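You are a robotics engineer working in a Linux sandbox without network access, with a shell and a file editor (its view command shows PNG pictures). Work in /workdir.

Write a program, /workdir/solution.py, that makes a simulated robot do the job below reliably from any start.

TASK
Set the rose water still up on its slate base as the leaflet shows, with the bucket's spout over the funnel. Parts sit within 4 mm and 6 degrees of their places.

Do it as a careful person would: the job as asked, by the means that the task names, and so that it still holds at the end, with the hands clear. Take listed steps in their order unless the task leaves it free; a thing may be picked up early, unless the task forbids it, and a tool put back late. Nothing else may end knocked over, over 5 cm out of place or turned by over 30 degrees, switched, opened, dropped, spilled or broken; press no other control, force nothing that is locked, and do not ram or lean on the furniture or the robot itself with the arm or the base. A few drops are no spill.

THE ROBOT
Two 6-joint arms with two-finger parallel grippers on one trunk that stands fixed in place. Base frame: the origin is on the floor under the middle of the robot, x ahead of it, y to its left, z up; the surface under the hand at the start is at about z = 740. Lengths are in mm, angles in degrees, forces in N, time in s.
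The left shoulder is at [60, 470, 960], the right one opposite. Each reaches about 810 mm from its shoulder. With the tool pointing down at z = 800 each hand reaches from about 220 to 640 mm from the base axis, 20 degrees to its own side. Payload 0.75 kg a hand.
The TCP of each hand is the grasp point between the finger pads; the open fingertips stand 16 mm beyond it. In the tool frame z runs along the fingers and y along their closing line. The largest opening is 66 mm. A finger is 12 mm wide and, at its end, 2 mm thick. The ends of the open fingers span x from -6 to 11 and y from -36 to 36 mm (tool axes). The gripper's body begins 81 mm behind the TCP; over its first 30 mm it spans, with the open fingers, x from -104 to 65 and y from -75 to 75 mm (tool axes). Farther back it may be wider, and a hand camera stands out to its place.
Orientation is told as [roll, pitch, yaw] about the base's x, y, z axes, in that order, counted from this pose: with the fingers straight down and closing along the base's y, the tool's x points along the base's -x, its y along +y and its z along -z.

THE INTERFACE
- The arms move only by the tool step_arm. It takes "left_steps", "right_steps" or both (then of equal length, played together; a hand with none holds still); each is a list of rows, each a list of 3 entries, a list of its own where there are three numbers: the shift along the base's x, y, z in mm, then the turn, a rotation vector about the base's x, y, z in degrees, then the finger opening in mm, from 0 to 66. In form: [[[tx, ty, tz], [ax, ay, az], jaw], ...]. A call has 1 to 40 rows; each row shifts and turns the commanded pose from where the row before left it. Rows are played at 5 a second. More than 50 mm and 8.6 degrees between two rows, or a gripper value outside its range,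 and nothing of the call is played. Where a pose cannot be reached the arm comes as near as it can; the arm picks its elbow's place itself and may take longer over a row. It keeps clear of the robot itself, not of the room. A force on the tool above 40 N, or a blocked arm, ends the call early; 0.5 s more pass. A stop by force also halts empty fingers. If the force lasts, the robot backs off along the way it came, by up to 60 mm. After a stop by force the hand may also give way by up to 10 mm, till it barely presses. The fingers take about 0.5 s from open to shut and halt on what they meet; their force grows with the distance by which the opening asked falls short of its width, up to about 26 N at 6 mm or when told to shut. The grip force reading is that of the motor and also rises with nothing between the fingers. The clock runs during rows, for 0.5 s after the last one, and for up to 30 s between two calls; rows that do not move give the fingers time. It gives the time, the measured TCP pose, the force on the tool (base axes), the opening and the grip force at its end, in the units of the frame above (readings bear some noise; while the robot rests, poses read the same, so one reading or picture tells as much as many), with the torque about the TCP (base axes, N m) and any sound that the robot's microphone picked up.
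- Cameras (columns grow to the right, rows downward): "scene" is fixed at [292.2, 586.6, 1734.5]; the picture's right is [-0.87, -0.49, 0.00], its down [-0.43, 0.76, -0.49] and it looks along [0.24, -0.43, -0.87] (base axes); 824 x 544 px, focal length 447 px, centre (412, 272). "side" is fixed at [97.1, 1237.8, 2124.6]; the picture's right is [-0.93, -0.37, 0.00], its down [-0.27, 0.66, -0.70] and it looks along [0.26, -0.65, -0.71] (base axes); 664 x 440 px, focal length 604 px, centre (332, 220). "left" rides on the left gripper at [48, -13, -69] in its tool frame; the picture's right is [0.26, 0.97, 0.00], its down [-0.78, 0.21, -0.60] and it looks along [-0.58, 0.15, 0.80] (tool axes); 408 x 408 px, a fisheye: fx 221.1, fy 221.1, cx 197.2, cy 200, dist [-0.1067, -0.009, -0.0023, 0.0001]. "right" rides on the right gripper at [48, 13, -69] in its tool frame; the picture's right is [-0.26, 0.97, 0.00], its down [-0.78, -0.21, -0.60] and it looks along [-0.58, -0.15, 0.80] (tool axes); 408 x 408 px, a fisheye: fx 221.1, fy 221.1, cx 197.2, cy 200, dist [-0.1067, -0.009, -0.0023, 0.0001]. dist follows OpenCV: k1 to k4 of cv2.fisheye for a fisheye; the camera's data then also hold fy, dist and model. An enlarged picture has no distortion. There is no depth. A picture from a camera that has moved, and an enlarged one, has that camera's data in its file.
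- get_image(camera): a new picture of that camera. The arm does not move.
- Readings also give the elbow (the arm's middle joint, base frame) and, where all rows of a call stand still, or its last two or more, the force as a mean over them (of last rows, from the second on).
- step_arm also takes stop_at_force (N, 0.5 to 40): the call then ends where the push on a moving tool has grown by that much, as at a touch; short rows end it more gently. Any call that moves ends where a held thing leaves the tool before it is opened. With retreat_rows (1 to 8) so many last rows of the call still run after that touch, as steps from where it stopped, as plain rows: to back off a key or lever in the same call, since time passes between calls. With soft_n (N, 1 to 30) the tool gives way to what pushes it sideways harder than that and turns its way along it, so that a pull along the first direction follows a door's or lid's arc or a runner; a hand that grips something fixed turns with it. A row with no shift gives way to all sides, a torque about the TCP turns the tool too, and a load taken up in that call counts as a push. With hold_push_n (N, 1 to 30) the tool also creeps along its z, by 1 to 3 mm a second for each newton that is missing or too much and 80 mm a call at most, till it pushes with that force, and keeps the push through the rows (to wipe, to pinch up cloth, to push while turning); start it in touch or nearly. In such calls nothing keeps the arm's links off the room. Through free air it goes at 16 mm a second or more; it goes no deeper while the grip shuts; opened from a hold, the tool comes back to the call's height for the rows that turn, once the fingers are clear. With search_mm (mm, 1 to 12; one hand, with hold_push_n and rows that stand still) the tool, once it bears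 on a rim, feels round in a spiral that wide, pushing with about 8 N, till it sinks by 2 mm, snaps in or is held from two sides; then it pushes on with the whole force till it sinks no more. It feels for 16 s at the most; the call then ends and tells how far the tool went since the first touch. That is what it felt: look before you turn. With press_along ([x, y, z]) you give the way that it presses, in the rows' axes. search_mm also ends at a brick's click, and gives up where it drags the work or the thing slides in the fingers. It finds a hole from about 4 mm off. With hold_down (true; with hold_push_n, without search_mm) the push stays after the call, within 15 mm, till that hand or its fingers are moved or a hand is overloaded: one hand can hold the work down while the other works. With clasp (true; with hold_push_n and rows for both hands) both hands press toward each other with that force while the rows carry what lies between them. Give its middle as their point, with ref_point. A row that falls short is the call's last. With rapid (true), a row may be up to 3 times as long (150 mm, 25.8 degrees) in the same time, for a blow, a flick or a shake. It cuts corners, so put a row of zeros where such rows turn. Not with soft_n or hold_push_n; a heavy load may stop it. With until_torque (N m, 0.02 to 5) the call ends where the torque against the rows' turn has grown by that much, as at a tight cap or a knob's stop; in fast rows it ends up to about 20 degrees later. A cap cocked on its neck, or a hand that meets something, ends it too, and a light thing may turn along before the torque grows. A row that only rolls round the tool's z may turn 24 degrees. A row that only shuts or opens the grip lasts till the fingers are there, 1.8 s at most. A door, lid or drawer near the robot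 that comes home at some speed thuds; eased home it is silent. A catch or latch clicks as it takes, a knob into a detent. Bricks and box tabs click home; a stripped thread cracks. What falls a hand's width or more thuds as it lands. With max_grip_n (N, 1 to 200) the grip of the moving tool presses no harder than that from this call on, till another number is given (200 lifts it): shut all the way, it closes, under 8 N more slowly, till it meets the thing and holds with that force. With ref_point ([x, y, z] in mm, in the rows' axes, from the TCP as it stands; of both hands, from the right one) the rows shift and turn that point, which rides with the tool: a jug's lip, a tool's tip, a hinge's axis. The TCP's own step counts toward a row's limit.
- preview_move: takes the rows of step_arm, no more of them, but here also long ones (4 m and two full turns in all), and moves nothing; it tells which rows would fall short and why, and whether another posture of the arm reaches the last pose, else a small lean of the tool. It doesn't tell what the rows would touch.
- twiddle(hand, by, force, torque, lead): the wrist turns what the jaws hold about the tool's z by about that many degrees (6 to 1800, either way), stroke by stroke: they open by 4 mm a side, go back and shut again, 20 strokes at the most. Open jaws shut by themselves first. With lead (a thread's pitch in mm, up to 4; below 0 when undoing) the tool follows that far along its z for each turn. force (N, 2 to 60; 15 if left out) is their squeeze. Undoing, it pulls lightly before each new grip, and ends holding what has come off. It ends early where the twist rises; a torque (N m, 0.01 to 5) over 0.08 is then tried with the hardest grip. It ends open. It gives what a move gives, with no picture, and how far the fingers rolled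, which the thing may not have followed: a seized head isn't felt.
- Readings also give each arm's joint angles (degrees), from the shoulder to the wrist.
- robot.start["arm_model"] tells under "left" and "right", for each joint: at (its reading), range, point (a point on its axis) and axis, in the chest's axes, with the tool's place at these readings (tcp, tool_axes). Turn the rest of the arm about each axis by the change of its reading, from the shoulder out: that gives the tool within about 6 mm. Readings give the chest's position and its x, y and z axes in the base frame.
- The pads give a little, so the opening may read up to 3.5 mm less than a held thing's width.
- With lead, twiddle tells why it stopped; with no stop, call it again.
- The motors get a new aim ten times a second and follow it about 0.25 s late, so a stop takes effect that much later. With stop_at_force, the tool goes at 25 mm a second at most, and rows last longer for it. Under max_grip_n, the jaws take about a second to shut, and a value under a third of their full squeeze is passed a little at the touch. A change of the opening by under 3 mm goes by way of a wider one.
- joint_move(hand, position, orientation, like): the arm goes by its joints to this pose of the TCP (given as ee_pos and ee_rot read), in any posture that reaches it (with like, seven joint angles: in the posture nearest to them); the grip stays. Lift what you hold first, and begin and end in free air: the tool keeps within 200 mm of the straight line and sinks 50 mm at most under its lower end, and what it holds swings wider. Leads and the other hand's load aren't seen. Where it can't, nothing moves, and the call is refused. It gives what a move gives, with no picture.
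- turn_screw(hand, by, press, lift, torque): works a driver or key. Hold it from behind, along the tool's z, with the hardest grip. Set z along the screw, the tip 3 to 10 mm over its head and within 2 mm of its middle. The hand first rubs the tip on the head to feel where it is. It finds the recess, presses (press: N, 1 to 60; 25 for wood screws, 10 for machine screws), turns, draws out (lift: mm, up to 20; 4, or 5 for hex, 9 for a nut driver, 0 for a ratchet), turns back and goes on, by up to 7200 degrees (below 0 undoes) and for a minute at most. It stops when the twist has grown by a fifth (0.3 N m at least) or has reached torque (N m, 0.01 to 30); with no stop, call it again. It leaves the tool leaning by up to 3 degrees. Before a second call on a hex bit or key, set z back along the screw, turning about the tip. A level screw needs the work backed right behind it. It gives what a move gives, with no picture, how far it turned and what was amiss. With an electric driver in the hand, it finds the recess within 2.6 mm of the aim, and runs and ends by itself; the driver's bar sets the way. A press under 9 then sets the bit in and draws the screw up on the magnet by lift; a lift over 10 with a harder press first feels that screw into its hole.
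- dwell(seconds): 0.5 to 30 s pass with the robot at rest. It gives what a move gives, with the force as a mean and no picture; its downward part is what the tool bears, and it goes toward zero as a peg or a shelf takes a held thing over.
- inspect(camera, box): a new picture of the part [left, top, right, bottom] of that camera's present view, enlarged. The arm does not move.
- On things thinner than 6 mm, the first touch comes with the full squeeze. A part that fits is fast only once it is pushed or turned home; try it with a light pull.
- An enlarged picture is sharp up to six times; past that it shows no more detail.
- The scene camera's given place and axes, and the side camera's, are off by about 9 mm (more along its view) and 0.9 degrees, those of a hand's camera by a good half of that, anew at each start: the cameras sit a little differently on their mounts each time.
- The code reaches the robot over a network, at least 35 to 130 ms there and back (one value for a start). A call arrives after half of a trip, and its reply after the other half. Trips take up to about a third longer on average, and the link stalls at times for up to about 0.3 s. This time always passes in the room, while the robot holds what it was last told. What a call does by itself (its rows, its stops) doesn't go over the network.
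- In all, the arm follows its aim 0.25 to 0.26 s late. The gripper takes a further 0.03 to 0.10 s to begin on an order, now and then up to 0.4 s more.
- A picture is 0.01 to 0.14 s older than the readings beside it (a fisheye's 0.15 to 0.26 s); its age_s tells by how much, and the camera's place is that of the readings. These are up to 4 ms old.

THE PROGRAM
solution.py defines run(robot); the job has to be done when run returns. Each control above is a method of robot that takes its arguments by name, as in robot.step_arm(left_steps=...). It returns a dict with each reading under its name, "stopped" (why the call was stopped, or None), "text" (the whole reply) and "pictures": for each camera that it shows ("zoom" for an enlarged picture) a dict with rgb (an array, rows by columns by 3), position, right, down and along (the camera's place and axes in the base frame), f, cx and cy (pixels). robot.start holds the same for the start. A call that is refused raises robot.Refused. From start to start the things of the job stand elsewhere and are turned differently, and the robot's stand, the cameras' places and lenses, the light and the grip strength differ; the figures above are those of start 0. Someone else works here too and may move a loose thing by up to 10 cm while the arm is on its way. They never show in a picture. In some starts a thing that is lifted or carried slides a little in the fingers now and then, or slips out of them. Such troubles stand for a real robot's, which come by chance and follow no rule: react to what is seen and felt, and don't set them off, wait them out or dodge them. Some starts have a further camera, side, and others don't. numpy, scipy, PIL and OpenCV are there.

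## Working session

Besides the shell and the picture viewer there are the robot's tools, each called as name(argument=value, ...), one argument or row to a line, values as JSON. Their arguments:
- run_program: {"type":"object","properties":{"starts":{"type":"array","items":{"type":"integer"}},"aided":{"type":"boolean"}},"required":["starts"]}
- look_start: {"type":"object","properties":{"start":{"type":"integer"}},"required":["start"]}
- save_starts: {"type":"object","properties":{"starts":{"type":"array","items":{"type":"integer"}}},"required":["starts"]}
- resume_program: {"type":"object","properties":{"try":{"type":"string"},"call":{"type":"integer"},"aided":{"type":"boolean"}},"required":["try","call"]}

Start 0 reads:
t: 0.0
left_ee_pos: [362.0, 208.7, 974.4]
left_ee_rot: [0.8, 0.9, -0.1]
left_ft_force: [0.2, 0.5, 0.5]
left_ft_torque: [-0.01, 0.03, -0.02]
left_grip_width: 66.0
left_gripper_force: 0.0
left_joint angles: [40.8, 10.3, 0.0, 93.4, 0.0, 77.6, 40.7]
left_elbow: [144.8, 397.1, 1245.0]
right_ee_pos: [336.9, -103.1, 1029.5]
right_ee_rot: [-1.1, 0.8, 0.3]
right_ft_force: [-0.2, -0.2, -0.1]
right_ft_torque: [-0.03, -0.01, -0.03]
right_grip_width: 66.0
right_gripper_force: 0.0
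right_joint angles: [52.9, 21.3, 0.0, 66.5, 0.1, 93.5, 52.6]
right_elbow: [159.9, -342.2, 1220.4]
chest position: [0.0, -0.2, 959.9]
chest axes: [[1.0, 0.0, 0.0], [0.0, 1.0, 0.0], [0.0, 0.0, 1.0]]
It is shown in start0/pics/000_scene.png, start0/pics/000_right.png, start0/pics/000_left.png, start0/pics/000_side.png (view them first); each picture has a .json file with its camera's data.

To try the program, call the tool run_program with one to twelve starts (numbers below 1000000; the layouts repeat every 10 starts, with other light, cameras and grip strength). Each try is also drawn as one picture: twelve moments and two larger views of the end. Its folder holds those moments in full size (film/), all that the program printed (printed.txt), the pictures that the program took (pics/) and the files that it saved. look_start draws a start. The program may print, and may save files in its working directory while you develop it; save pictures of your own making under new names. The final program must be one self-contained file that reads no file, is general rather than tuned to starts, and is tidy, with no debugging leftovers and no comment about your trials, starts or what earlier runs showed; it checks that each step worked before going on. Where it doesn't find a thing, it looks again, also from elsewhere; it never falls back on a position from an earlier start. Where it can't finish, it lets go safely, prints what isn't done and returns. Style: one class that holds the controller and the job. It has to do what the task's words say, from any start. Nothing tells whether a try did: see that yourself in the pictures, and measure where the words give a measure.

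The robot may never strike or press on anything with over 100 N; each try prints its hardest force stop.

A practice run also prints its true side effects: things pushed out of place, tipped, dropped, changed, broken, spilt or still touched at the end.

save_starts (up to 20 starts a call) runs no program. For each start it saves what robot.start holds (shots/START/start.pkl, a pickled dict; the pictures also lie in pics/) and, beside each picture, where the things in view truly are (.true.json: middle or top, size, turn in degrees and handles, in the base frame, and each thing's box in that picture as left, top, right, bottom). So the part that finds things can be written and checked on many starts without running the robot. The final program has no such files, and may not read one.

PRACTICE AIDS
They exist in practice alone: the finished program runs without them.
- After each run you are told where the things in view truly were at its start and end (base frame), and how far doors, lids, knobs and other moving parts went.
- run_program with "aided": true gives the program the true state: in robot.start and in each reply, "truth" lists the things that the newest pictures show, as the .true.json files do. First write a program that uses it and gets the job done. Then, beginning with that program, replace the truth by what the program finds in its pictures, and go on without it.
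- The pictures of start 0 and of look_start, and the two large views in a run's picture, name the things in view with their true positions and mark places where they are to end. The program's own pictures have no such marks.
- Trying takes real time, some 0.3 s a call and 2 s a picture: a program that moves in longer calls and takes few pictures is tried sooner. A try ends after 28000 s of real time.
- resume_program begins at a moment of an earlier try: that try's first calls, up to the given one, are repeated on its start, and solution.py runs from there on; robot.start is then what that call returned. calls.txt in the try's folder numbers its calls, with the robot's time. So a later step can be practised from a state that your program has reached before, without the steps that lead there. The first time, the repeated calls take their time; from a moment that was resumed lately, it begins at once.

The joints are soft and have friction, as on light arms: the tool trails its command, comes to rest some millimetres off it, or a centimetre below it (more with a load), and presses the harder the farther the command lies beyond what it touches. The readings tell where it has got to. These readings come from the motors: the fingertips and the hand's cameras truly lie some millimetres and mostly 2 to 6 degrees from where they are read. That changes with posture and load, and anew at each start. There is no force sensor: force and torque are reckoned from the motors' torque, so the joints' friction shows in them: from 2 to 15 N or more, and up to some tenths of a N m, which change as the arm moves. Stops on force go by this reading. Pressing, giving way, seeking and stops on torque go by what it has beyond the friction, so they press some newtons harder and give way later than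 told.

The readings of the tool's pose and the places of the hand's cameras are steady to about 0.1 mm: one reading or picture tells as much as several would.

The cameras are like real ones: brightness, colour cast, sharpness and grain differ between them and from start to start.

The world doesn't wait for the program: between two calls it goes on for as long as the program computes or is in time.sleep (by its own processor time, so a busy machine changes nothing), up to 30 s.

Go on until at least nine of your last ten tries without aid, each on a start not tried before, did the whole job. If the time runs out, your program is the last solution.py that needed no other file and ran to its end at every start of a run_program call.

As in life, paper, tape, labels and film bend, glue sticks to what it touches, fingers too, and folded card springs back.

```bash
cd /workdir; ls -laR . | head -60; cat start0/pics/*.json; nproc; free -g; python3 -V
```

```text
.:
total 16
drwxr-xr-x  4 agent agent 4096 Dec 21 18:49 .
drwxr-xr-x 22 root  root  4096 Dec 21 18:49 ..
drwxr-xr-x  2 agent agent 4096 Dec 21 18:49 pics
drwxr-xr-x  3 agent agent 4096 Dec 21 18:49 start0

./pics:
total 8
drwxr-xr-x 2 agent agent 4096 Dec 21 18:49 .
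drwxr-xr-x 4 agent agent 4096 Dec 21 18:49 ..

./start0:
total 12
drwxr-xr-x 3 agent agent 4096 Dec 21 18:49 .
drwxr-xr-x 4 agent agent 4096 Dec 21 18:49 ..
drwxr-xr-x 2 agent agent 4096 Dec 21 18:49 pics

./start0/pics:
total 1332
drwxr-xr-x 2 agent agent   4096 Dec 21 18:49 .
drwxr-xr-x 3 agent agent   4096 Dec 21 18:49 ..
-rw-r--r-- 1 agent agent    271 Jan  1  1970 000_left.json
-rw-r--r-- 1 agent agent 219349 Jan  1  1970 000_left.png
-rw-r--r-- 1 agent agent    273 Jan  1  1970 000_right.json
-rw-r--r-- 1 agent agent 201289 Jan  1  1970 000_right.png
-rw-r--r-- 1 agent agent    196 Jan  1  1970 000_scene.json
-rw-r--r-- 1 agent agent 538516 Jan  1  1970 000_scene.png
-rw-r--r-- 1 agent agent    197 Jan  1  1970 000_side.json
-rw-r--r-- 1 agent agent 371317 Jan  1  1970 000_side.png
{"position": [314.9, 195.3, 1044.4], "right": [-0.2541, 0.9671, 0.0161], "down": [0.7858, 0.1968, 0.5863], "along": [0.5638, 0.1616, -0.81], "f": 221.1, "cx": 197.2, "cy": 200.0, "fy": 221.1, "dist": [-0.1067, -0.009, -0.0023, 0.0001], "model": "fisheye", "age_s": 0.197}{"position": [290.6, -88.9, 1099.9], "right": [0.2495, 0.968, -0.023], "down": [0.7861, -0.1886, 0.5886], "along": [0.5654, -0.1649, -0.8082], "f": 221.1, "cx": 197.2, "cy": 200.0, "fy": 221.1, "dist": [-0.1067, -0.009, -0.0023, 0.0001], "model": "fisheye", "age_s": 0.232}{"position": [292.2, 586.6, 1734.5], "right": [-0.8691, -0.4946, 0.0], "down": [-0.4311, 0.7576, -0.4901], "along": [0.2424, -0.426, -0.8717], "f": 446.6, "cx": 412.0, "cy": 272.0, "age_s": 0.081}{"position": [97.1, 1237.8, 2124.6], "right": [-0.9282, -0.3721, 0.0], "down": [-0.2655, 0.6622, -0.7007], "along": [0.2608, -0.6503, -0.7135], "f": 604.4, "cx": 332.0, "cy": 220.0, "age_s": 0.106}2
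               total        used        free      shared  buff/cache   available
Mem:               3           0           3           0           0           3
Swap:              0           0           0
Python 3.13.15
```

View /workdir/start0/pics/000_scene.png

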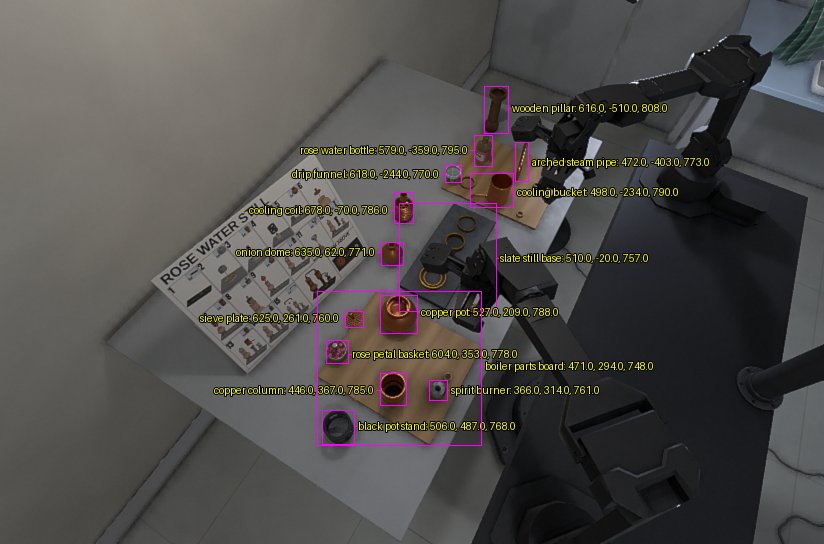

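View /workdir/start0/pics/000_right.png

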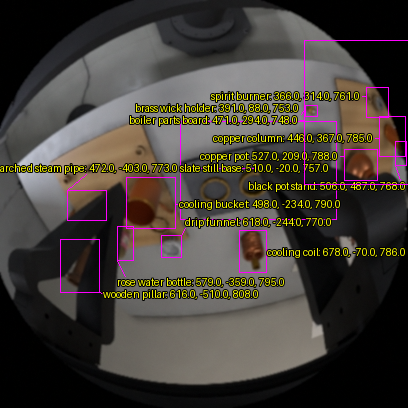

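View /workdir/start0/pics/000_left.png

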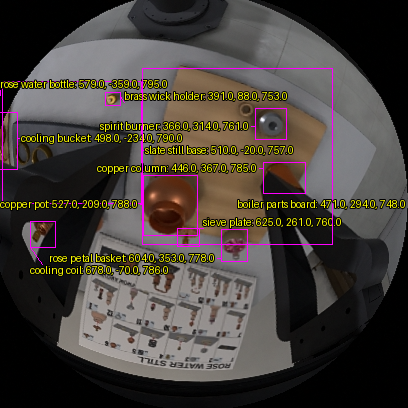

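View /workdir/start0/pics/000_side.png

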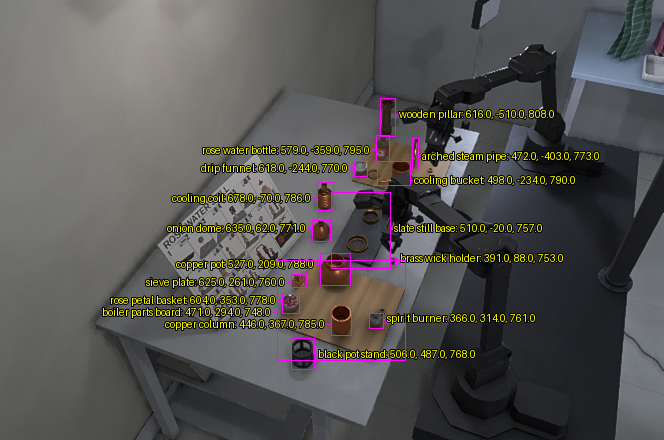

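save_starts(
  starts=[0,1,2,3,4,5,6,7,8,9,10,11,12,13,14,15,16,17,18,19],
)

```text
shots/0: start.pkl, pics/000_scene.true.json, pics/000_right.true.json, pics/000_left.true.json, pics/000_side.true.json
shots/1: start.pkl, pics/000_scene.true.json, pics/000_right.true.json, pics/000_left.true.json, pics/000_side.true.json
shots/2: start.pkl, pics/000_scene.true.json, pics/000_right.true.json, pics/000_left.true.json, pics/000_side.true.json
shots/3: start.pkl, pics/000_scene.true.json, pics/000_right.true.json, pics/000_left.true.json, pics/000_side.true.json
shots/4: start.pkl, pics/000_scene.true.json, pics/000_right.true.json, pics/000_left.true.json, pics/000_side.true.json
shots/5: start.pkl, pics/000_scene.true.json, pics/000_right.true.json, pics/000_left.true.json, pics/000_side.true.json
shots/6: start.pkl, pics/000_scene.true.json, pics/000_right.true.json, pics/000_left.true.json, pics/000_side.true.json
shots/7: start.pkl, pics/000_scene.true.json, pics/000_right.true.json, pics/000_left.true.json, pics/000_side.true.json
shots/8: start.pkl, pics/000_scene.true.json, pics/000_right.true.json, pics/000_left.true.json, pics/000_side.true.json
shots/9: start.pkl, pics/000_scene.true.json, pics/000_right.true.json, pics/000_left.true.json, pics/000_side.true.json
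shots/10: start.pkl, pics/000_scene.true.json, pics/000_right.true.json, pics/000_left.true.json, pics/000_side.true.json
shots/11: start.pkl, pics/000_scene.true.json, pics/000_right.true.json, pics/000_left.true.json, pics/000_side.true.json
shots/12: start.pkl, pics/000_scene.true.json, pics/000_right.true.json, pics/000_left.true.json, pics/000_side.true.json
shots/13: start.pkl, pics/000_scene.true.json, pics/000_right.true.json, pics/000_left.true.json, pics/000_side.true.json
shots/14: start.pkl, pics/000_scene.true.json, pics/000_right.true.json, pics/000_left.true.json, pics/000_side.true.json
shots/15: start.pkl, pics/000_scene.true.json, pics/000_right.true.json, pics/000_left.true.json, pics/000_side.true.json
shots/16: start.pkl, pics/000_scene.true.json, pics/000_right.true.json, pics/000_left.true.json, pics/000_side.true.json
shots/17: start.pkl, pics/000_scene.true.json, pics/000_right.true.json, pics/000_left.true.json, pics/000_side.true.json
shots/18: start.pkl, pics/000_scene.true.json, pics/000_right.true.json, pics/000_left.true.json, pics/000_side.true.json
shots/19: start.pkl, pics/000_scene.true.json, pics/000_right.true.json, pics/000_left.true.json, pics/000_side.true.json
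```

```bash
cd /workdir; ls -R shots | head -40; cat shots/0/pics/*scene.true.json; python3 -c "
import pickle
d=pickle.load(open('shots/0/start.pkl','rb'))
for k,v in d.items():
    if k!='pictures': print(k,v)
for k,v in d['pictures'].items(): print(k,{a:b for a,b in v.items() if a!='rgb'})
"; pip list 2>/dev/null
```

```text
shots:
0
1
10
11
12
13
14
15
16
17
18
19
2
3
4
5
6
7
8
9

shots/0:
pics
start.pkl

shots/0/pics:
000_left.json
000_left.png
000_left.true.json
000_right.json
000_right.png
000_right.true.json
000_scene.json
000_scene.png
000_scene.true.json
000_side.json
000_side.png
000_side.true.json

{"time_s": 0.0, "things": [{"name": "slate still base", "centre": [510.0, -20.0, 757.0], "size": [300.0, 130.0, 34.0], "yaw": -90.0, "tilt": 0, "foot_top_z": [740.0, 774.0], "box": [399, 203, 496, 311]}, {"name": "spirit burner", "centre": [366.0, 314.0, 761.0], "size": [38.0, 38.0, 24.0], "yaw": 114.0, "tilt": 0, "foot_top_z": [749.0, 773.0], "box": [429, 380, 447, 400]}, {"name": "brass wick holder", "centre": [391.0, 88.0, 753.0], "size": [16.0, 16.0, 27.0], "yaw": 150.0, "tilt": 0, "foot_top_z": [740.0, 767.0]}, {"name": "black pot stand", "centre": [506.0, 487.0, 768.0], "size": [58.0, 58.0, 56.0], "yaw": 179.0, "tilt": 0, "foot_top_z": [740.0, 796.0], "box": [322, 410, 354, 444]}, {"name": "copper pot", "centre": [527.0, 209.0, 788.0], "size": [88.0, 88.0, 78.0], "yaw": -71.0, "tilt": 0, "foot_top_z": [749.0, 827.0], "box": [380, 295, 417, 333]}, {"name": "sieve plate", "centre": [625.0, 261.0, 760.0], "size": [46.0, 46.0, 27.0], "yaw": -4.0, "tilt": 19, "foot_top_z": [739.0, 781.0], "box": [345, 311, 363, 327]}, {"name": "copper column", "centre": [446.0, 367.0, 785.0], "size": [53.0, 53.0, 72.0], "yaw": -76.0, "tilt": 0, "foot_top_z": [749.0, 821.0], "box":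 [380, 373, 406, 405]}, {"name": "rose petal basket", "centre": [604.0, 353.0, 778.0], "size": [45.0, 45.0, 58.0], "yaw": 134.0, "tilt": 0, "foot_top_z": [749.0, 807.0], "box": [326, 340, 348, 363]}, {"name": "onion dome", "centre": [635.0, 62.0, 771.0], "size": [58.0, 58.0, 62.0], "yaw": -4.0, "tilt": 0, "foot_top_z": [740.0, 802.0], "box": [381, 242, 403, 265]}, {"name": "rose water bottle", "centre": [579.0, -359.0, 795.0], "size": [44.0, 44.0, 92.0], "yaw": 155.0, "tilt": 0, "foot_top_z": [749.0, 841.0], "box": [474, 135, 492, 166]}, {"name": "drip funnel", "centre": [618.0, -244.0, 770.0], "size": [44.0, 44.0, 43.0], "yaw": -120.0, "tilt": 0, "foot_top_z": [749.0, 792.0], "box": [445, 165, 461, 182]}, {"name": "wooden pillar", "centre": [616.0, -510.0, 808.0], "size": [52.0, 52.0, 136.0], "yaw": -138.0, "tilt": 0, "foot_top_z": [740.0, 876.0], "box": [484, 86, 508, 133]}, {"name": "cooling bucket", "centre": [498.0, -234.0, 790.0], "size": [105.0, 59.0, 83.0], "yaw": 25.0, "tilt": 0, "foot_top_z": [749.0, 832.0], "box": [470, 173, 513, 207]}, {"name": "cooling coil", "centre": [678.0, -70.0, 786.0], "size": [51.0, 51.0, 93.0], "yaw": 141.0, "tilt": 0, "foot_top_z": [740.0, 833.0], "box": [394, 192, 413, 223]}, {"name": "arched steam pipe", "centre": [472.0, -403.0, 773.0], "size": [134.0, 12.0, 47.0], "yaw": 102.0, "tilt": 0, "foot_top_z": [749.0, 796.0], "box": [515, 142, 528, 181]}, {"name": "boiler parts board", "centre": [471.0, 294.0, 748.0], "size": [250.0, 290.0, 17.0], "yaw": -90.0, "tilt": 0, "foot_top_z": [740.0, 757.0], "box": [317, 291, 481, 445]}]}stopped None
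text t: 0.0
left_ee_pos: [362.0, 208.7, 974.4]
left_ee_rot: [0.8, 0.9, -0.1]
left_ft_force: [0.2, 0.5, 0.5]
left_ft_torque: [-0.01, 0.03, -0.02]
left_grip_width: 66.0
left_gripper_force: 0.0
left_joint angles: [40.8, 10.3, 0.0, 93.4, 0.0, 77.6, 40.7]
left_elbow: [144.8, 397.1, 1245.0]
right_ee_pos: [336.9, -103.1, 1029.5]
right_ee_rot: [-1.1, 0.8, 0.3]
right_ft_force: [-0.2, -0.2, -0.1]
right_ft_torque: [-0.03, -0.01, -0.03]
right_grip_width: 66.0
right_gripper_force: 0.0
right_joint angles: [52.9, 21.3, 0.0, 66.5, 0.1, 93.5, 52.6]
right_elbow: [159.9, -342.2, 1220.4]
chest position: [0.0, -0.2, 959.9]
chest axes: [[1.0, 0.0, 0.0], [0.0, 1.0, 0.0], [0.0, 0.0, 1.0]]
t 0.0
left_ee_pos [362.0, 208.7, 974.4]
left_ee_rot [0.8, 0.9, -0.1]
left_ft_force [0.2, 0.5, 0.5]
left_ft_torque [-0.01, 0.03, -0.02]
left_grip_width 66.0
left_gripper_force 0.0
left_joint angles [40.8, 10.3, 0.0, 93.4, 0.0, 77.6, 40.7]
left_elbow [144.8, 397.1, 1245.0]
right_ee_pos [336.9, -103.1, 1029.5]
right_ee_rot [-1.1, 0.8, 0.3]
right_ft_force [-0.2, -0.2, -0.1]
right_ft_torque [-0.03, -0.01, -0.03]
right_grip_width 66.0
right_gripper_force 0.0
right_joint angles [52.9, 21.3, 0.0, 66.5, 0.1, 93.5, 52.6]
right_elbow [159.9, -342.2, 1220.4]
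chest position [0.0, -0.2, 959.9]
chest axes [[1.0, 0.0, 0.0], [0.0, 1.0, 0.0], [0.0, 0.0, 1.0]]
arm_model {'left': {'at': [40.84, 10.25, 0.0, 93.35, 0.04, 77.64, 40.65], 'range': [[-175.0, 175.0], [-104.0, 70.0], [0.0, 0.0], [2.0, 178.0], [-175.0, 175.0], [-105.0, 126.0], [-175.0, 175.0]], 'point': [[60.0, 470.0, -48.0], [60.0, 470.0, 0.0], [60.0, 470.0, 0.0], [144.7, 396.8, 284.6], [291.8, 269.6, 237.6], [365.3, 206.1, 214.0], [363.5, 207.5, 109.3]], 'axis': [[0.0, 0.0, -1.0], [0.654, 0.7565, 0.0], [0.0, 0.0, 0.0], [0.654, 0.7565, 0.0], [-0.7353, 0.6356, 0.2352], [0.6539, 0.7566, -0.0007], [0.0169, -0.0137, 0.9998]], 'slides': [False, False, False, False, False, False, False], 'tcp': [362.0, 208.8, 14.3], 'tool_axes': [[-0.9999, 0.0023, 0.0161], [0.0025, 0.9999, 0.0136], [-0.0161, 0.0137, -0.9998]]}, 'right': {'at': [52.95, 21.31, 0.0, 66.55, 0.06, 93.52, 52.57], 'range': [[-175.0, 175.0], [-104.0, 70.0], [0.0, 0.0], [2.0, 178.0], [-175.0, 175.0], [-105.0, 126.0], [-175.0, 175.0]], 'point': [[60.0, -470.0, -48.1], [60.0, -470.0, 0.0], [60.0, -470.0, 0.0], [159.1, -338.7, 257.9], [279.5, -179.2, 265.3], [339.7, -99.5, 269.1], [338.1, -101.4, 164.4]], 'axis': [[0.0, 0.0, 1.0], [-0.7981, 0.6026, 0.0], [0.0, 0.0, 0.0], [-0.7981, 0.6026, 0.0], [0.6021, 0.7975, 0.0374], [-0.7981, 0.6025, 0.0011], [-0.0153, -0.0185, -0.9997]], 'slides': [False, False, False, False, False, False, False], 'tcp': [336.8, -103.2, 69.4], 'tool_axes': [[-0.9999, -0.0057, 0.0147], [-0.0059, 0.9998, -0.0184], [-0.0145, -0.0185, -0.9997]]}}
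scene {'position': array([ 292.2,  586.6, 1734.5]), 'right': array([-0.8691, -0.4946,  0.    ]), 'down': array([-0.4311,  0.7576, -0.4901]), 'along': array([ 0.2424, -0.426 , -0.8717]), 'f': 446.6, 'cx': 412.0, 'cy': 272.0, 'age_s': 0.081}
right {'position': array([ 290.6,  -88.9, 1099.9]), 'right': array([ 0.2495,  0.968 , -0.023 ]), 'down': array([ 0.7861, -0.1886,  0.5886]), 'along': array([ 0.5654, -0.1649, -0.8082]), 'f': 221.1, 'cx': 197.2, 'cy': 200.0, 'fy': 221.1, 'dist': array([-1.067e-01, -9.000e-03, -2.300e-03,  1.000e-04]), 'model': 'fisheye', 'age_s': 0.232}
left {'position': array([ 314.9,  195.3, 1044.4]), 'right': array([-0.2541,  0.9671,  0.0161]), 'down': array([0.7858, 0.1968, 0.5863]), 'along': array([ 0.5638,  0.1616, -0.81  ]), 'f': 221.1, 'cx': 197.2, 'cy': 200.0, 'fy': 221.1, 'dist': array([-1.067e-01, -9.000e-03, -2.300e-03,  1.000e-04]), 'model': 'fisheye', 'age_s': 0.197}
side {'position': array([  97.1, 1237.8, 2124.6]), 'right': array([-0.9282, -0.3721,  0.    ]), 'down': array([-0.2655,  0.6622, -0.7007]), 'along': array([ 0.2608, -0.6503, -0.7135]), 'f': 604.4, 'cx': 332.0, 'cy': 220.0, 'age_s': 0.106}
```

```bash
cd /workdir; python3 - <<'E'
import json,glob,os
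for s in range(20):
    T={}
    cams=[]
    for c in ['scene','side','left','right']:
        f=f'shots/{s}/pics/000_{c}.true.json'
        if os.path.exists(f):
            cams.append(c)
            for t in json.load(open(f))['things']: T[t['name']]=t
    print('START',s,cams, json.load(open(f'shots/{s}/pics/000_scene.json')))
    if s<11:
      for n,t in sorted(T.items()):
        print('   ',n,t['centre'],t['size'],t['yaw'],t['tilt'],t['foot_top_z'],{k:v for k,v in t.items() if k not in('name','centre','size','yaw','tilt','foot_top_z','box')} or '')
E
python3 -c "
import cv2,scipy,numpy,PIL;print(cv2.__version__,scipy.__version__,numpy.__version__,PIL.__version__)"; python3 -c "import torch"; python3 -c "import mujoco"; python3 -c "import sklearn";python3 -c "import matplotlib"; which gcc g++ cc clang; ls /usr/local/lib/python3.13/site-packages; lscpu | head -30
```

```text
START 0 ['scene', 'side', 'left', 'right'] {'position': [292.2, 586.6, 1734.5], 'right': [-0.8691, -0.4946, 0.0], 'down': [-0.4311, 0.7576, -0.4901], 'along': [0.2424, -0.426, -0.8717], 'f': 446.6, 'cx': 412.0, 'cy': 272.0, 'age_s': 0.081}
    arched steam pipe [472.0, -403.0, 773.0] [134.0, 12.0, 47.0] 102.0 0 [749.0, 796.0] 
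    black pot stand [506.0, 487.0, 768.0] [58.0, 58.0, 56.0] 179.0 0 [740.0, 796.0] 
    boiler parts board [471.0, 294.0, 748.0] [250.0, 290.0, 17.0] -90.0 0 [740.0, 757.0] 
    brass wick holder [391.0, 88.0, 753.0] [16.0, 16.0, 27.0] 150.0 0 [740.0, 767.0] 
    cooling bucket [498.0, -234.0, 790.0] [105.0, 59.0, 83.0] 25.0 0 [749.0, 832.0] 
    cooling coil [678.0, -70.0, 786.0] [51.0, 51.0, 93.0] 141.0 0 [740.0, 833.0] 
    copper column [446.0, 367.0, 785.0] [53.0, 53.0, 72.0] -76.0 0 [749.0, 821.0] 
    copper pot [527.0, 209.0, 788.0] [88.0, 88.0, 78.0] -71.0 0 [749.0, 827.0] 
    drip funnel [618.0, -244.0, 770.0] [44.0, 44.0, 43.0] -120.0 0 [749.0, 792.0] 
    onion dome [635.0, 62.0, 771.0] [58.0, 58.0, 62.0] -4.0 0 [740.0, 802.0] 
    rose petal basket [604.0, 353.0, 778.0] [45.0, 45.0, 58.0] 134.0 0 [749.0, 807.0] 
    rose water bottle [579.0, -359.0, 795.0] [44.0, 44.0, 92.0] 155.0 0 [749.0, 841.0] 
    sieve plate [625.0, 261.0, 760.0] [46.0, 46.0, 27.0] -4.0 19 [739.0, 781.0] 
    slate still base [510.0, -20.0, 757.0] [300.0, 130.0, 34.0] -90.0 0 [740.0, 774.0] 
    spirit burner [366.0, 314.0, 761.0] [38.0, 38.0, 24.0] 114.0 0 [749.0, 773.0] 
    wooden pillar [616.0, -510.0, 808.0] [52.0, 52.0, 136.0] -138.0 0 [740.0, 876.0] 
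START 1 ['scene', 'side', 'left', 'right'] {'position': [153.2, 1048.6, 1705.3], 'right': [-0.9498, -0.3128, 0.0], 'down': [-0.206, 0.6255, -0.7525], 'along': [0.2354, -0.7148, -0.6585], 'f': 747.3, 'cx': 412.0, 'cy': 272.0, 'age_s': 0.135}
    arched steam pipe [417.0, -492.0, 768.0] [134.0, 12.0, 47.0] 129.0 4 [740.0, 797.0] 
    black pot stand [362.0, 435.0, 768.0] [58.0, 58.0, 56.0] 126.0 0 [740.0, 796.0] 
    brass wick holder [355.0, 283.0, 762.0] [16.0, 16.0, 27.0] 48.0 0 [749.0, 776.0] 
    cooler parts board [490.0, -385.0, 752.0] [250.0, 290.0, 25.0] -90.0 0 [740.0, 765.0] 
    cooling bucket [522.0, -327.0, 790.0] [105.0, 59.0, 83.0] -21.0 0 [749.0, 832.0] 
    cooling coil [317.0, -374.0, 786.0] [51.0, 51.0, 93.0] 104.0 0 [740.0, 833.0] 
    copper column [498.0, 460.0, 766.0] [53.0, 53.0, 72.0] -1.0 90 [735.0, 797.0] 
    copper pot [388.0, 2.0, 779.0] [88.0, 88.0, 78.0] -19.0 0 [740.0, 818.0] 
    drip funnel [703.0, -313.0, 761.0] [44.0, 44.0, 43.0] 69.0 0 [740.0, 783.0] 
    onion dome [690.0, 349.0, 764.0] [58.0, 58.0, 62.0] 112.0 120 [714.0, 815.0] 
    rose petal basket [622.0, 62.0, 769.0] [45.0, 45.0, 58.0] -111.0 0 [740.0, 798.0] 
    rose water bottle [410.0, -359.0, 795.0] [44.0, 44.0, 92.0] 128.0 0 [749.0, 841.0] 
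    sieve plate [453.0, 230.0, 762.0] [46.0, 46.0, 27.0] -90.0 0 [749.0, 776.0] 
    slate still base [653.0, -107.0, 757.0] [300.0, 130.0, 34.0] -6.0 0 [740.0, 774.0] 
    spirit burner [505.0, 17.0, 752.0] [38.0, 38.0, 24.0] 65.0 0 [740.0, 764.0] 
    wooden pillar [772.0, -396.0, 808.0] [52.0, 52.0, 136.0] -139.0 0 [740.0, 876.0] 
START 2 ['scene', 'side', 'left', 'right'] {'position': [-308.2, -618.1, 1440.1], 'right': [0.648, -0.7617, 0.0], 'down': [-0.4539, -0.3861, -0.803], 'along': [0.6116, 0.5203, -0.5959], 'f': 593.5, 'cx': 412.0, 'cy': 272.0, 'age_s': 0.059}
    arched steam pipe [367.0, -2.0, 764.0] [134.0, 12.0, 47.0] -144.0 0 [740.0, 787.0] 
    black pot stand [284.0, 412.0, 773.0] [58.0, 58.0, 56.0] 30.0 12 [737.0, 809.0] 
    boiler parts board [440.0, 295.0, 748.0] [250.0, 290.0, 17.0] -90.0 0 [740.0, 757.0] 
    brass wick holder [607.0, 277.0, 753.0] [16.0, 16.0, 27.0] -34.0 0 [740.0, 767.0] 
    cooling bucket [313.0, -529.0, 764.0] [105.0, 59.0, 83.0] -172.0 90 [725.0, 803.0] 
    cooling coil [567.0, -511.0, 786.0] [51.0, 51.0, 93.0] 112.0 0 [740.0, 833.0] 
    copper column [581.0, 459.0, 776.0] [53.0, 53.0, 72.0] 148.0 0 [740.0, 812.0] 
    copper pot [425.0, 230.0, 788.0] [88.0, 88.0, 78.0] -90.0 0 [749.0, 827.0] 
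    drip funnel [304.0, -291.0, 770.0] [44.0, 44.0, 43.0] -115.0 0 [749.0, 792.0] 
    onion dome [639.0, 208.0, 769.0] [58.0, 58.0, 62.0] -76.0 87 [733.0, 805.0] 
    rose petal basket [379.0, 436.0, 774.0] [45.0, 45.0, 58.0] -164.0 18 [738.0, 811.0] 
    rose water bottle [433.0, -340.0, 795.0] [44.0, 44.0, 92.0] 12.0 0 [749.0, 841.0] 
    sieve plate [306.0, 120.0, 753.0] [46.0, 46.0, 27.0] -49.0 0 [740.0, 767.0] 
    slate still base [537.0, -17.0, 757.0] [300.0, 130.0, 34.0] 85.0 0 [740.0, 774.0] 
    spirit burner [355.0, -149.0, 752.0] [38.0, 38.0, 24.0] 59.0 0 [740.0, 764.0] 
    wooden pillar [579.0, -393.0, 817.0] [52.0, 52.0, 136.0] 150.0 0 [749.0, 885.0] 
START 3 ['scene', 'side', 'left', 'right'] {'position': [751.6, 424.3, 1778.5], 'right': [-0.8063, 0.5915, 0.0], 'down': [0.5211, 0.7104, -0.4731], 'along': [-0.2798, -0.3815, -0.881], 'f': 510.1, 'cx': 412.0, 'cy': 272.0, 'age_s': 0.037}
    arched steam pipe [733.0, -263.0, 764.0] [134.0, 12.0, 47.0] -130.0 0 [740.0, 787.0] 
    black pot stand [400.0, 340.0, 775.0] [58.0, 58.0, 56.0] -112.0 17 [737.0, 813.0] 
    boiler parts board [501.0, 203.0, 748.0] [250.0, 290.0, 17.0] -91.0 0 [740.0, 757.0] 
    brass wick holder [432.0, 212.0, 762.0] [16.0, 16.0, 27.0] -114.0 0 [749.0, 776.0] 
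    cooling bucket [419.0, -542.0, 792.0] [105.0, 59.0, 83.0] 141.0 3 [747.0, 836.0] 
    cooling coil [374.0, -243.0, 786.0] [51.0, 51.0, 93.0] 157.0 0 [740.0, 833.0] 
    copper column [547.0, 419.0, 766.0] [53.0, 53.0, 72.0] 177.0 90 [729.0, 803.0] 
    copper pot [451.0, 108.0, 788.0] [88.0, 88.0, 78.0] -94.0 0 [749.0, 827.0] 
    drip funnel [354.0, -346.0, 770.0] [44.0, 44.0, 43.0] -73.0 0 [749.0, 792.0] 
    onion dome [492.0, 208.0, 780.0] [58.0, 58.0, 62.0] -5.0 0 [749.0, 811.0] 
    rose petal basket [584.0, 156.0, 778.0] [45.0, 45.0, 58.0] 80.0 0 [749.0, 807.0] 
    rose water bottle [743.0, -533.0, 786.0] [44.0, 44.0, 92.0] 180.0 0 [740.0, 832.0] 
    sieve plate [382.0, -42.0, 753.0] [46.0, 46.0, 27.0] -56.0 0 [740.0, 767.0] 
    slate still base [513.0, -120.0, 757.0] [300.0, 130.0, 34.0] -89.0 0 [740.0, 774.0] 
    spirit burner [399.0, -165.0, 752.0] [38.0, 38.0, 24.0] 167.0 0 [740.0, 764.0] 
    wooden pillar [593.0, -629.0, 764.0] [52.0, 52.0, 136.0] -7.0 88 [731.0, 796.0] 
START 4 ['scene', 'side', 'left', 'right'] {'position': [107.4, 735.8, 1522.0], 'right': [-0.8784, -0.4779, 0.0], 'down': [-0.3337, 0.6133, -0.716], 'along': [0.3422, -0.6289, -0.6981], 'f': 580.2, 'cx': 412.0, 'cy': 272.0, 'age_s': 0.068}
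    arched steam pipe [406.0, -108.0, 764.0] [134.0, 12.0, 47.0] -98.0 0 [740.0, 787.0] 
    black pot stand [331.0, 305.0, 774.0] [58.0, 58.0, 56.0] -36.0 15 [737.0, 812.0] 
    brass wick holder [428.0, 112.0, 753.0] [16.0, 16.0, 27.0] -100.0 0 [740.0, 767.0] 
    cooler parts board [490.0, -385.0, 752.0] [250.0, 290.0, 25.0] -90.0 0 [740.0, 765.0] 
    cooling bucket [712.0, -288.0, 764.0] [105.0, 59.0, 83.0] 70.0 90 [725.0, 803.0] 
    cooling coil [349.0, -34.0, 786.0] [51.0, 51.0, 93.0] 91.0 0 [740.0, 833.0] 
    copper column [493.0, 365.0, 785.0] [53.0, 53.0, 72.0] 81.0 0 [749.0, 821.0] 
    copper pot [504.0, 261.0, 788.0] [88.0, 88.0, 78.0] 27.0 0 [749.0, 827.0] 
    drip funnel [471.0, -381.0, 770.0] [44.0, 44.0, 43.0] -116.0 0 [749.0, 792.0] 
    onion dome [617.0, 267.0, 780.0] [58.0, 58.0, 62.0] -41.0 0 [749.0, 811.0] 
    rose petal basket [375.0, 459.0, 769.0] [45.0, 45.0, 58.0] -95.0 0 [740.0, 798.0] 
    rose water bottle [453.0, -265.0, 795.0] [44.0, 44.0, 92.0] -62.0 0 [749.0, 841.0] 
    sieve plate [383.0, 60.0, 753.0] [46.0, 46.0, 27.0] -9.0 0 [740.0, 767.0] 
    slate still base [510.0, -70.0, 757.0] [300.0, 130.0, 34.0] -90.0 0 [740.0, 774.0] 
    spirit burner [663.0, -89.0, 752.0] [38.0, 38.0, 24.0] -23.0 0 [740.0, 764.0] 
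    wooden pillar [624.0, -596.0, 764.0] [52.0, 52.0, 136.0] -1.0 88 [725.0, 802.0] 
START 5 ['scene', 'side', 'left', 'right'] {'position': [338.2, 710.5, 1602.1], 'right': [-0.9856, -0.1692, 0.0], 'down': [-0.1255, 0.7314, -0.6703], 'along': [0.1134, -0.6606, -0.7421], 'f': 485.2, 'cx': 412.0, 'cy': 272.0, 'age_s': 0.1}
    arched steam pipe [329.0, -243.0, 764.0] [134.0, 12.0, 47.0] -39.0 0 [740.0, 787.0] 
    black pot stand [560.0, 151.0, 777.0] [58.0, 58.0, 56.0] -65.0 0 [749.0, 805.0] 
    brass wick holder [351.0, 362.0, 748.0] [16.0, 16.0, 27.0] -68.0 90 [737.0, 759.0] 
    cooler parts board [440.0, -435.0, 752.0] [250.0, 290.0, 25.0] -90.0 0 [740.0, 765.0] 
    cooling bucket [338.0, -424.0, 790.0] [105.0, 59.0, 83.0] 54.0 0 [749.0, 832.0] 
    cooling coil [472.0, -245.0, 786.0] [51.0, 51.0, 93.0] 121.0 0 [740.0, 833.0] 
    copper column [415.0, 427.0, 776.0] [53.0, 53.0, 72.0] 115.0 0 [740.0, 812.0] 
    copper pot [425.0, 130.0, 788.0] [88.0, 88.0, 78.0] -90.0 0 [749.0, 827.0] 
    drip funnel [624.0, -633.0, 761.0] [44.0, 44.0, 43.0] 39.0 0 [740.0, 783.0] 
    onion dome [517.0, 34.0, 771.0] [58.0, 58.0, 62.0] -6.0 0 [740.0, 802.0] 
    rose petal basket [369.0, 20.0, 769.0] [45.0, 45.0, 58.0] -63.0 0 [740.0, 798.0] 
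    rose water bottle [523.0, -502.0, 795.0] [44.0, 44.0, 92.0] 60.0 0 [749.0, 841.0] 
    sieve plate [477.0, 277.0, 762.0] [46.0, 46.0, 27.0] 0.0 0 [749.0, 776.0] 
    slate still base [450.0, -104.0, 757.0] [300.0, 130.0, 34.0] 4.0 0 [740.0, 774.0] 
    spirit burner [343.0, 241.0, 761.0] [38.0, 38.0, 24.0] 29.0 0 [749.0, 773.0] 
    wooden pillar [370.0, -642.0, 808.0] [52.0, 52.0, 136.0] 123.0 0 [740.0, 876.0] 
START 6 ['scene', 'side', 'left', 'right'] {'position': [-130.0, 996.1, 2241.0], 'right': [-0.8547, -0.5191, 0.0], 'down': [-0.4198, 0.6912, -0.5882], 'along': [0.3053, -0.5027, -0.8087], 'f': 747.3, 'cx': 412.0, 'cy': 272.0, 'age_s': 0.028}
    arched steam pipe [318.0, -317.0, 768.0] [134.0, 12.0, 47.0] -37.0 4 [740.0, 797.0] 
    black pot stand [479.0, 487.0, 768.0] [58.0, 58.0, 56.0] 60.0 0 [740.0, 796.0] 
    brass wick holder [310.0, 66.0, 753.0] [16.0, 16.0, 27.0] 124.0 0 [740.0, 767.0] 
    cooler parts board [434.0, -322.0, 752.0] [250.0, 290.0, 25.0] -91.0 0 [740.0, 765.0] 
    cooling bucket [443.0, -217.0, 790.0] [105.0, 59.0, 83.0] -2.0 0 [749.0, 832.0] 
    cooling coil [665.0, -375.0, 786.0] [51.0, 51.0, 93.0] 80.0 0 [740.0, 833.0] 
    copper column [503.0, 52.0, 776.0] [53.0, 53.0, 72.0] -11.0 0 [740.0, 812.0] 
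    copper pot [524.0, 353.0, 788.0] [88.0, 88.0, 78.0] -73.0 0 [749.0, 827.0] 
    drip funnel [306.0, -458.0, 753.0] [44.0, 44.0, 43.0] 108.0 63 [720.0, 787.0] 
    onion dome [580.0, 61.0, 771.0] [58.0, 58.0, 62.0] -3.0 0 [740.0, 802.0] 
    rose petal basket [329.0, 335.0, 778.0] [45.0, 45.0, 58.0] 13.0 0 [749.0, 807.0] 
    rose water bottle [333.0, -113.0, 786.0] [44.0, 44.0, 92.0] -47.0 0 [740.0, 832.0] 
    sieve plate [307.0, 482.0, 753.0] [46.0, 46.0, 27.0] 29.0 0 [740.0, 767.0] 
    slate still base [583.0, -78.0, 757.0] [300.0, 130.0, 34.0] 173.0 0 [740.0, 774.0] 
    spirit burner [555.0, 208.0, 761.0] [38.0, 38.0, 24.0] 158.0 0 [749.0, 773.0] 
    wooden pillar [637.0, -265.0, 808.0] [52.0, 52.0, 136.0] -57.0 0 [740.0, 876.0] 
START 7 ['scene', 'side', 'left', 'right'] {'position': [208.5, 870.9, 1439.1], 'right': [-0.9237, -0.383, 0.0], 'down': [-0.2317, 0.5587, -0.7964], 'along': [0.305, -0.7356, -0.6048], 'f': 719.7, 'cx': 412.0, 'cy': 272.0, 'age_s': 0.08}
    arched steam pipe [420.0, -275.0, 768.0] [134.0, 12.0, 47.0] 98.0 4 [740.0, 797.0] 
    black pot stand [594.0, 282.0, 777.0] [58.0, 58.0, 56.0] 71.0 0 [749.0, 805.0] 
    brass wick holder [495.0, 448.0, 753.0] [16.0, 16.0, 27.0] -69.0 0 [740.0, 767.0] 
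    cooler parts board [494.0, -352.0, 752.0] [250.0, 290.0, 25.0] -91.0 0 [740.0, 765.0] 
    cooling bucket [605.0, -435.0, 790.0] [105.0, 59.0, 83.0] -169.0 0 [749.0, 832.0] 
    cooling coil [490.0, -165.0, 786.0] [51.0, 51.0, 93.0] 118.0 0 [740.0, 833.0] 
    copper column [615.0, 170.0, 785.0] [53.0, 53.0, 72.0] 100.0 0 [749.0, 821.0] 
    copper pot [443.0, 167.0, 788.0] [88.0, 88.0, 78.0] -177.0 0 [749.0, 827.0] 
    drip funnel [368.0, -160.0, 761.0] [44.0, 44.0, 43.0] -83.0 0 [740.0, 783.0] 
    onion dome [621.0, 479.0, 771.0] [58.0, 58.0, 62.0] -113.0 0 [740.0, 802.0] 
    rose petal basket [518.0, 300.0, 778.0] [45.0, 45.0, 58.0] -87.0 0 [749.0, 807.0] 
    rose water bottle [316.0, -286.0, 786.0] [44.0, 44.0, 92.0] -86.0 0 [740.0, 832.0] 
    sieve plate [536.0, 151.0, 762.0] [46.0, 46.0, 27.0] -137.0 0 [749.0, 776.0] 
    slate still base [488.0, -5.0, 757.0] [300.0, 130.0, 34.0] -13.0 0 [740.0, 774.0] 
    spirit burner [467.0, 375.0, 761.0] [38.0, 38.0, 24.0] -5.0 0 [749.0, 773.0] 
    wooden pillar [692.0, -175.0, 808.0] [52.0, 52.0, 136.0] -167.0 0 [740.0, 876.0] 
START 8 ['scene', 'side', 'left', 'right'] {'position': [306.7, 755.4, 1731.9], 'right': [-0.9274, -0.3742, 0.0], 'down': [-0.3104, 0.7694, -0.5582], 'along': [0.2088, -0.5176, -0.8297], 'f': 456.4, 'cx': 412.0, 'cy': 272.0, 'age_s': 0.017}
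    arched steam pipe [411.0, -133.0, 773.0] [134.0, 12.0, 47.0] -23.0 0 [749.0, 796.0] 
    black pot stand [328.0, 523.0, 774.0] [58.0, 58.0, 56.0] -117.0 14 [737.0, 811.0] 
    brass wick holder [671.0, 393.0, 753.0] [16.0, 16.0, 27.0] 1.0 0 [740.0, 767.0] 
    cooler parts board [473.0, -174.0, 752.0] [250.0, 290.0, 25.0] -90.0 0 [740.0, 765.0] 
    cooling bucket [616.0, -105.0, 790.0] [105.0, 59.0, 83.0] 51.0 0 [749.0, 832.0] 
    cooling coil [634.0, 10.0, 786.0] [51.0, 51.0, 93.0] -145.0 0 [740.0, 833.0] 
    copper column [476.0, 417.0, 785.0] [53.0, 53.0, 72.0] -18.0 0 [749.0, 821.0] 
    copper pot [318.0, 292.0, 782.0] [88.0, 88.0, 78.0] 0.0 46 [711.0, 853.0] 
    drip funnel [501.0, -271.0, 770.0] [44.0, 44.0, 43.0] -156.0 0 [749.0, 792.0] 
    onion dome [464.0, 576.0, 780.0] [58.0, 58.0, 62.0] -156.0 0 [749.0, 811.0] 
    rose petal basket [490.0, 266.0, 769.0] [45.0, 45.0, 58.0] -169.0 0 [740.0, 798.0] 
    rose water bottle [478.0, -393.0, 786.0] [44.0, 44.0, 92.0] -13.0 0 [740.0, 832.0] 
    sieve plate [392.0, 189.0, 753.0] [46.0, 46.0, 27.0] 133.0 0 [740.0, 767.0] 
    slate still base [641.0, 129.0, 757.0] [300.0, 130.0, 34.0] -1.0 0 [740.0, 774.0] 
    spirit burner [358.0, 401.0, 761.0] [38.0, 38.0, 24.0] -105.0 0 [749.0, 773.0] 
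    wooden pillar [702.0, -389.0, 808.0] [52.0, 52.0, 136.0] 33.0 0 [740.0, 876.0] 
START 9 ['scene', 'side', 'left', 'right'] {'position': [134.7, 777.2, 1447.3], 'right': [-0.8781, -0.4785, 0.0], 'down': [-0.3231, 0.5928, -0.7377], 'along': [0.353, -0.6478, -0.6751], 'f': 535.7, 'cx': 412.0, 'cy': 272.0, 'age_s': 0.017}
    arched steam pipe [330.0, -335.0, 768.0] [134.0, 12.0, 47.0] 19.0 4 [740.0, 797.0] 
    black pot stand [355.0, 416.0, 777.0] [58.0, 58.0, 56.0] -115.0 0 [749.0, 805.0] 
    boiler parts board [440.0, 295.0, 748.0] [250.0, 290.0, 17.0] -90.0 0 [740.0, 757.0] 
    brass wick holder [289.0, 480.0, 753.0] [16.0, 16.0, 27.0] 126.0 0 [740.0, 767.0] 
    cooling bucket [546.0, -295.0, 790.0] [105.0, 59.0, 83.0] 73.0 0 [749.0, 832.0] 
    cooling coil [331.0, -125.0, 786.0] [51.0, 51.0, 93.0] -10.0 0 [740.0, 833.0] 
    copper column [590.0, 113.0, 776.0] [53.0, 53.0, 72.0] -43.0 0 [740.0, 812.0] 
    copper pot [626.0, -25.0, 779.0] [88.0, 88.0, 78.0] -74.0 0 [740.0, 818.0] 
    drip funnel [291.0, -484.0, 761.0] [44.0, 44.0, 43.0] 19.0 0 [740.0, 783.0] 
    onion dome [341.0, 98.0, 771.0] [58.0, 58.0, 62.0] 73.0 0 [740.0, 802.0] 
    rose petal basket [534.0, 271.0, 778.0] [45.0, 45.0, 58.0] -40.0 0 [749.0, 807.0] 
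    rose water bottle [638.0, -128.0, 786.0] [44.0, 44.0, 92.0] 100.0 0 [740.0, 832.0] 
    sieve plate [519.0, 433.0, 759.0] [46.0, 46.0, 27.0] 156.0 17 [737.0, 781.0] 
    slate still base [460.0, -20.0, 757.0] [300.0, 130.0, 34.0] -90.0 0 [740.0, 774.0] 
    spirit burner [299.0, 0.0, 752.0] [38.0, 38.0, 24.0] -125.0 0 [740.0, 764.0] 
    wooden pillar [427.0, -514.0, 808.0] [52.0, 52.0, 136.0] -14.0 0 [740.0, 876.0] 
START 10 ['scene', 'side', 'left', 'right'] {'position': [214.9, 679.9, 1633.1], 'right': [-0.8554, -0.5179, 0.0], 'down': [-0.4053, 0.6694, -0.6226], 'along': [0.3225, -0.5326, -0.7825], 'f': 489.0, 'cx': 412.0, 'cy': 272.0, 'age_s': 0.064}
    arched steam pipe [472.0, -403.0, 773.0] [134.0, 12.0, 47.0] 102.0 0 [749.0, 796.0] 
    black pot stand [506.0, 487.0, 768.0] [58.0, 58.0, 56.0] 179.0 0 [740.0, 796.0] 
    boiler parts board [471.0, 294.0, 748.0] [250.0, 290.0, 17.0] -90.0 0 [740.0, 757.0] 
    brass wick holder [391.0, 88.0, 753.0] [16.0, 16.0, 27.0] 150.0 0 [740.0, 767.0] 
    cooling bucket [498.0, -234.0, 790.0] [105.0, 59.0, 83.0] 25.0 0 [749.0, 832.0] 
    cooling coil [678.0, -70.0, 786.0] [51.0, 51.0, 93.0] 141.0 0 [740.0, 833.0] 
    copper column [446.0, 367.0, 785.0] [53.0, 53.0, 72.0] -76.0 0 [749.0, 821.0] 
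    copper pot [527.0, 209.0, 788.0] [88.0, 88.0, 78.0] -71.0 0 [749.0, 827.0] 
    drip funnel [618.0, -244.0, 770.0] [44.0, 44.0, 43.0] -120.0 0 [749.0, 792.0] 
    onion dome [635.0, 62.0, 771.0] [58.0, 58.0, 62.0] -4.0 0 [740.0, 802.0] 
    rose petal basket [604.0, 353.0, 778.0] [45.0, 45.0, 58.0] 134.0 0 [749.0, 807.0] 
    rose water bottle [579.0, -359.0, 795.0] [44.0, 44.0, 92.0] 155.0 0 [749.0, 841.0] 
    sieve plate [625.0, 261.0, 760.0] [46.0, 46.0, 27.0] -4.0 19 [739.0, 781.0] 
    slate still base [510.0, -20.0, 757.0] [300.0, 130.0, 34.0] -90.0 0 [740.0, 774.0] 
    spirit burner [366.0, 314.0, 761.0] [38.0, 38.0, 24.0] 114.0 0 [749.0, 773.0] 
    wooden pillar [616.0, -510.0, 808.0] [52.0, 52.0, 136.0] -138.0 0 [740.0, 876.0] 
START 11 ['scene', 'side', 'left', 'right'] {'position': [-292.4, 1196.2, 1948.7], 'right': [-0.8406, -0.5417, 0.0], 'down': [-0.3431, 0.5325, -0.7738], 'along': [0.4191, -0.6504, -0.6335], 'f': 747.3, 'cx': 412.0, 'cy': 272.0, 'age_s': 0.123}
START 12 ['scene', 'side', 'left', 'right'] {'position': [605.3, 681.1, 1600.3], 'right': [-0.8652, 0.5014, 0.0], 'down': [0.3945, 0.6807, -0.6173], 'along': [-0.3095, -0.5341, -0.7867], 'f': 474.8, 'cx': 412.0, 'cy': 272.0, 'age_s': 0.102}
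START 13 ['scene', 'side', 'left', 'right'] {'position': [312.0, 766.6, 1468.4], 'right': [-0.977, -0.2134, 0.0], 'down': [-0.1357, 0.6211, -0.7719], 'along': [0.1647, -0.7541, -0.6357], 'f': 515.3, 'cx': 412.0, 'cy': 272.0, 'age_s': 0.038}
START 14 ['scene', 'side', 'left', 'right'] {'position': [-438.5, 653.0, 1765.1], 'right': [-0.5876, -0.8092, 0.0], 'down': [-0.5309, 0.3855, -0.7547], 'along': [0.6107, -0.4434, -0.656], 'f': 747.3, 'cx': 412.0, 'cy': 272.0, 'age_s': 0.119}
START 15 ['scene', 'side', 'left', 'right'] {'position': [623.4, 621.5, 1675.6], 'right': [-0.888, 0.4599, 0.0], 'down': [0.365, 0.7047, -0.6084], 'along': [-0.2798, -0.5402, -0.7936], 'f': 513.9, 'cx': 412.0, 'cy': 272.0, 'age_s': 0.092}
START 16 ['scene', 'side', 'left', 'right'] {'position': [770.0, 516.1, 1684.8], 'right': [-0.746, 0.6659, 0.0], 'down': [0.5695, 0.638, -0.5183], 'along': [-0.3452, -0.3867, -0.8552], 'f': 515.0, 'cx': 412.0, 'cy': 272.0, 'age_s': 0.09}
START 17 ['scene', 'side', 'left', 'right'] {'position': [176.3, 822.8, 1500.4], 'right': [-0.941, -0.3385, 0.0], 'down': [-0.2248, 0.6248, -0.7477], 'along': [0.2531, -0.7036, -0.664], 'f': 704.9, 'cx': 412.0, 'cy': 272.0, 'age_s': 0.061}
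START 18 ['scene', 'side', 'left', 'right'] {'position': [190.8, 998.9, 1966.1], 'right': [-0.9074, -0.4203, 0.0], 'down': [-0.3273, 0.7066, -0.6274], 'along': [0.2637, -0.5693, -0.7787], 'f': 665.3, 'cx': 412.0, 'cy': 272.0, 'age_s': 0.121}
START 19 ['scene', 'side', 'left', 'right'] {'position': [-133.2, 581.4, 2001.1], 'right': [-0.6728, -0.7398, 0.0], 'down': [-0.6251, 0.5685, -0.5348], 'along': [0.3957, -0.3598, -0.845], 'f': 747.3, 'cx': 412.0, 'cy': 272.0, 'age_s': 0.016}
4.12.0 1.16.1 2.3.5 12.3.0Traceback (most recent call last):
  File "<string>", line 1, in <module>
    import torch
ModuleNotFoundError: No module named 'torch'
Traceback (most recent call last):
  File "<string>", line 1, in <module>
    import sklearn
ModuleNotFoundError: No module named 'sklearn'
Traceback (most recent call last):
  File "<string>", line 1, in <module>
    import matplotlib
ModuleNotFoundError: No module named 'matplotlib'
which: no gcc in (/usr/local/sbin:/usr/local/bin:/usr/sbin:/usr/bin:/sbin:/bin)
which: no g++ in (/usr/local/sbin:/usr/local/bin:/usr/sbin:/usr/bin:/sbin:/bin)
which: no cc in (/usr/local/sbin:/usr/local/bin:/usr/sbin:/usr/bin:/sbin:/bin)
which: no clang in (/usr/local/sbin:/usr/local/bin:/usr/sbin:/usr/bin:/sbin:/bin)
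bash: lscpu: command not found
```

```bash
cd /workdir; cat > solution.py <<'E'
import numpy as np
from PIL import Image
def run(robot):
    def z(cam,box,name):
        r=robot.inspect(camera=cam,box=box)
        p=r['pictures']['zoom']
        print(name,p['rgb'].shape,{k:v for k,v in p.items() if k!='rgb'})
        print(r['text'])
        Image.fromarray(p['rgb']).save(name+'.png')
    z('scene',[140,145,380,385],'leaf_scene')
    z('left',[70,230,260,380],'leaf_left')
    z('scene',[310,280,490,460],'board1')
    z('scene',[420,75,580,235],'board2')
    z('scene',[370,185,510,325],'base')
E
```

```text
(no output)
```

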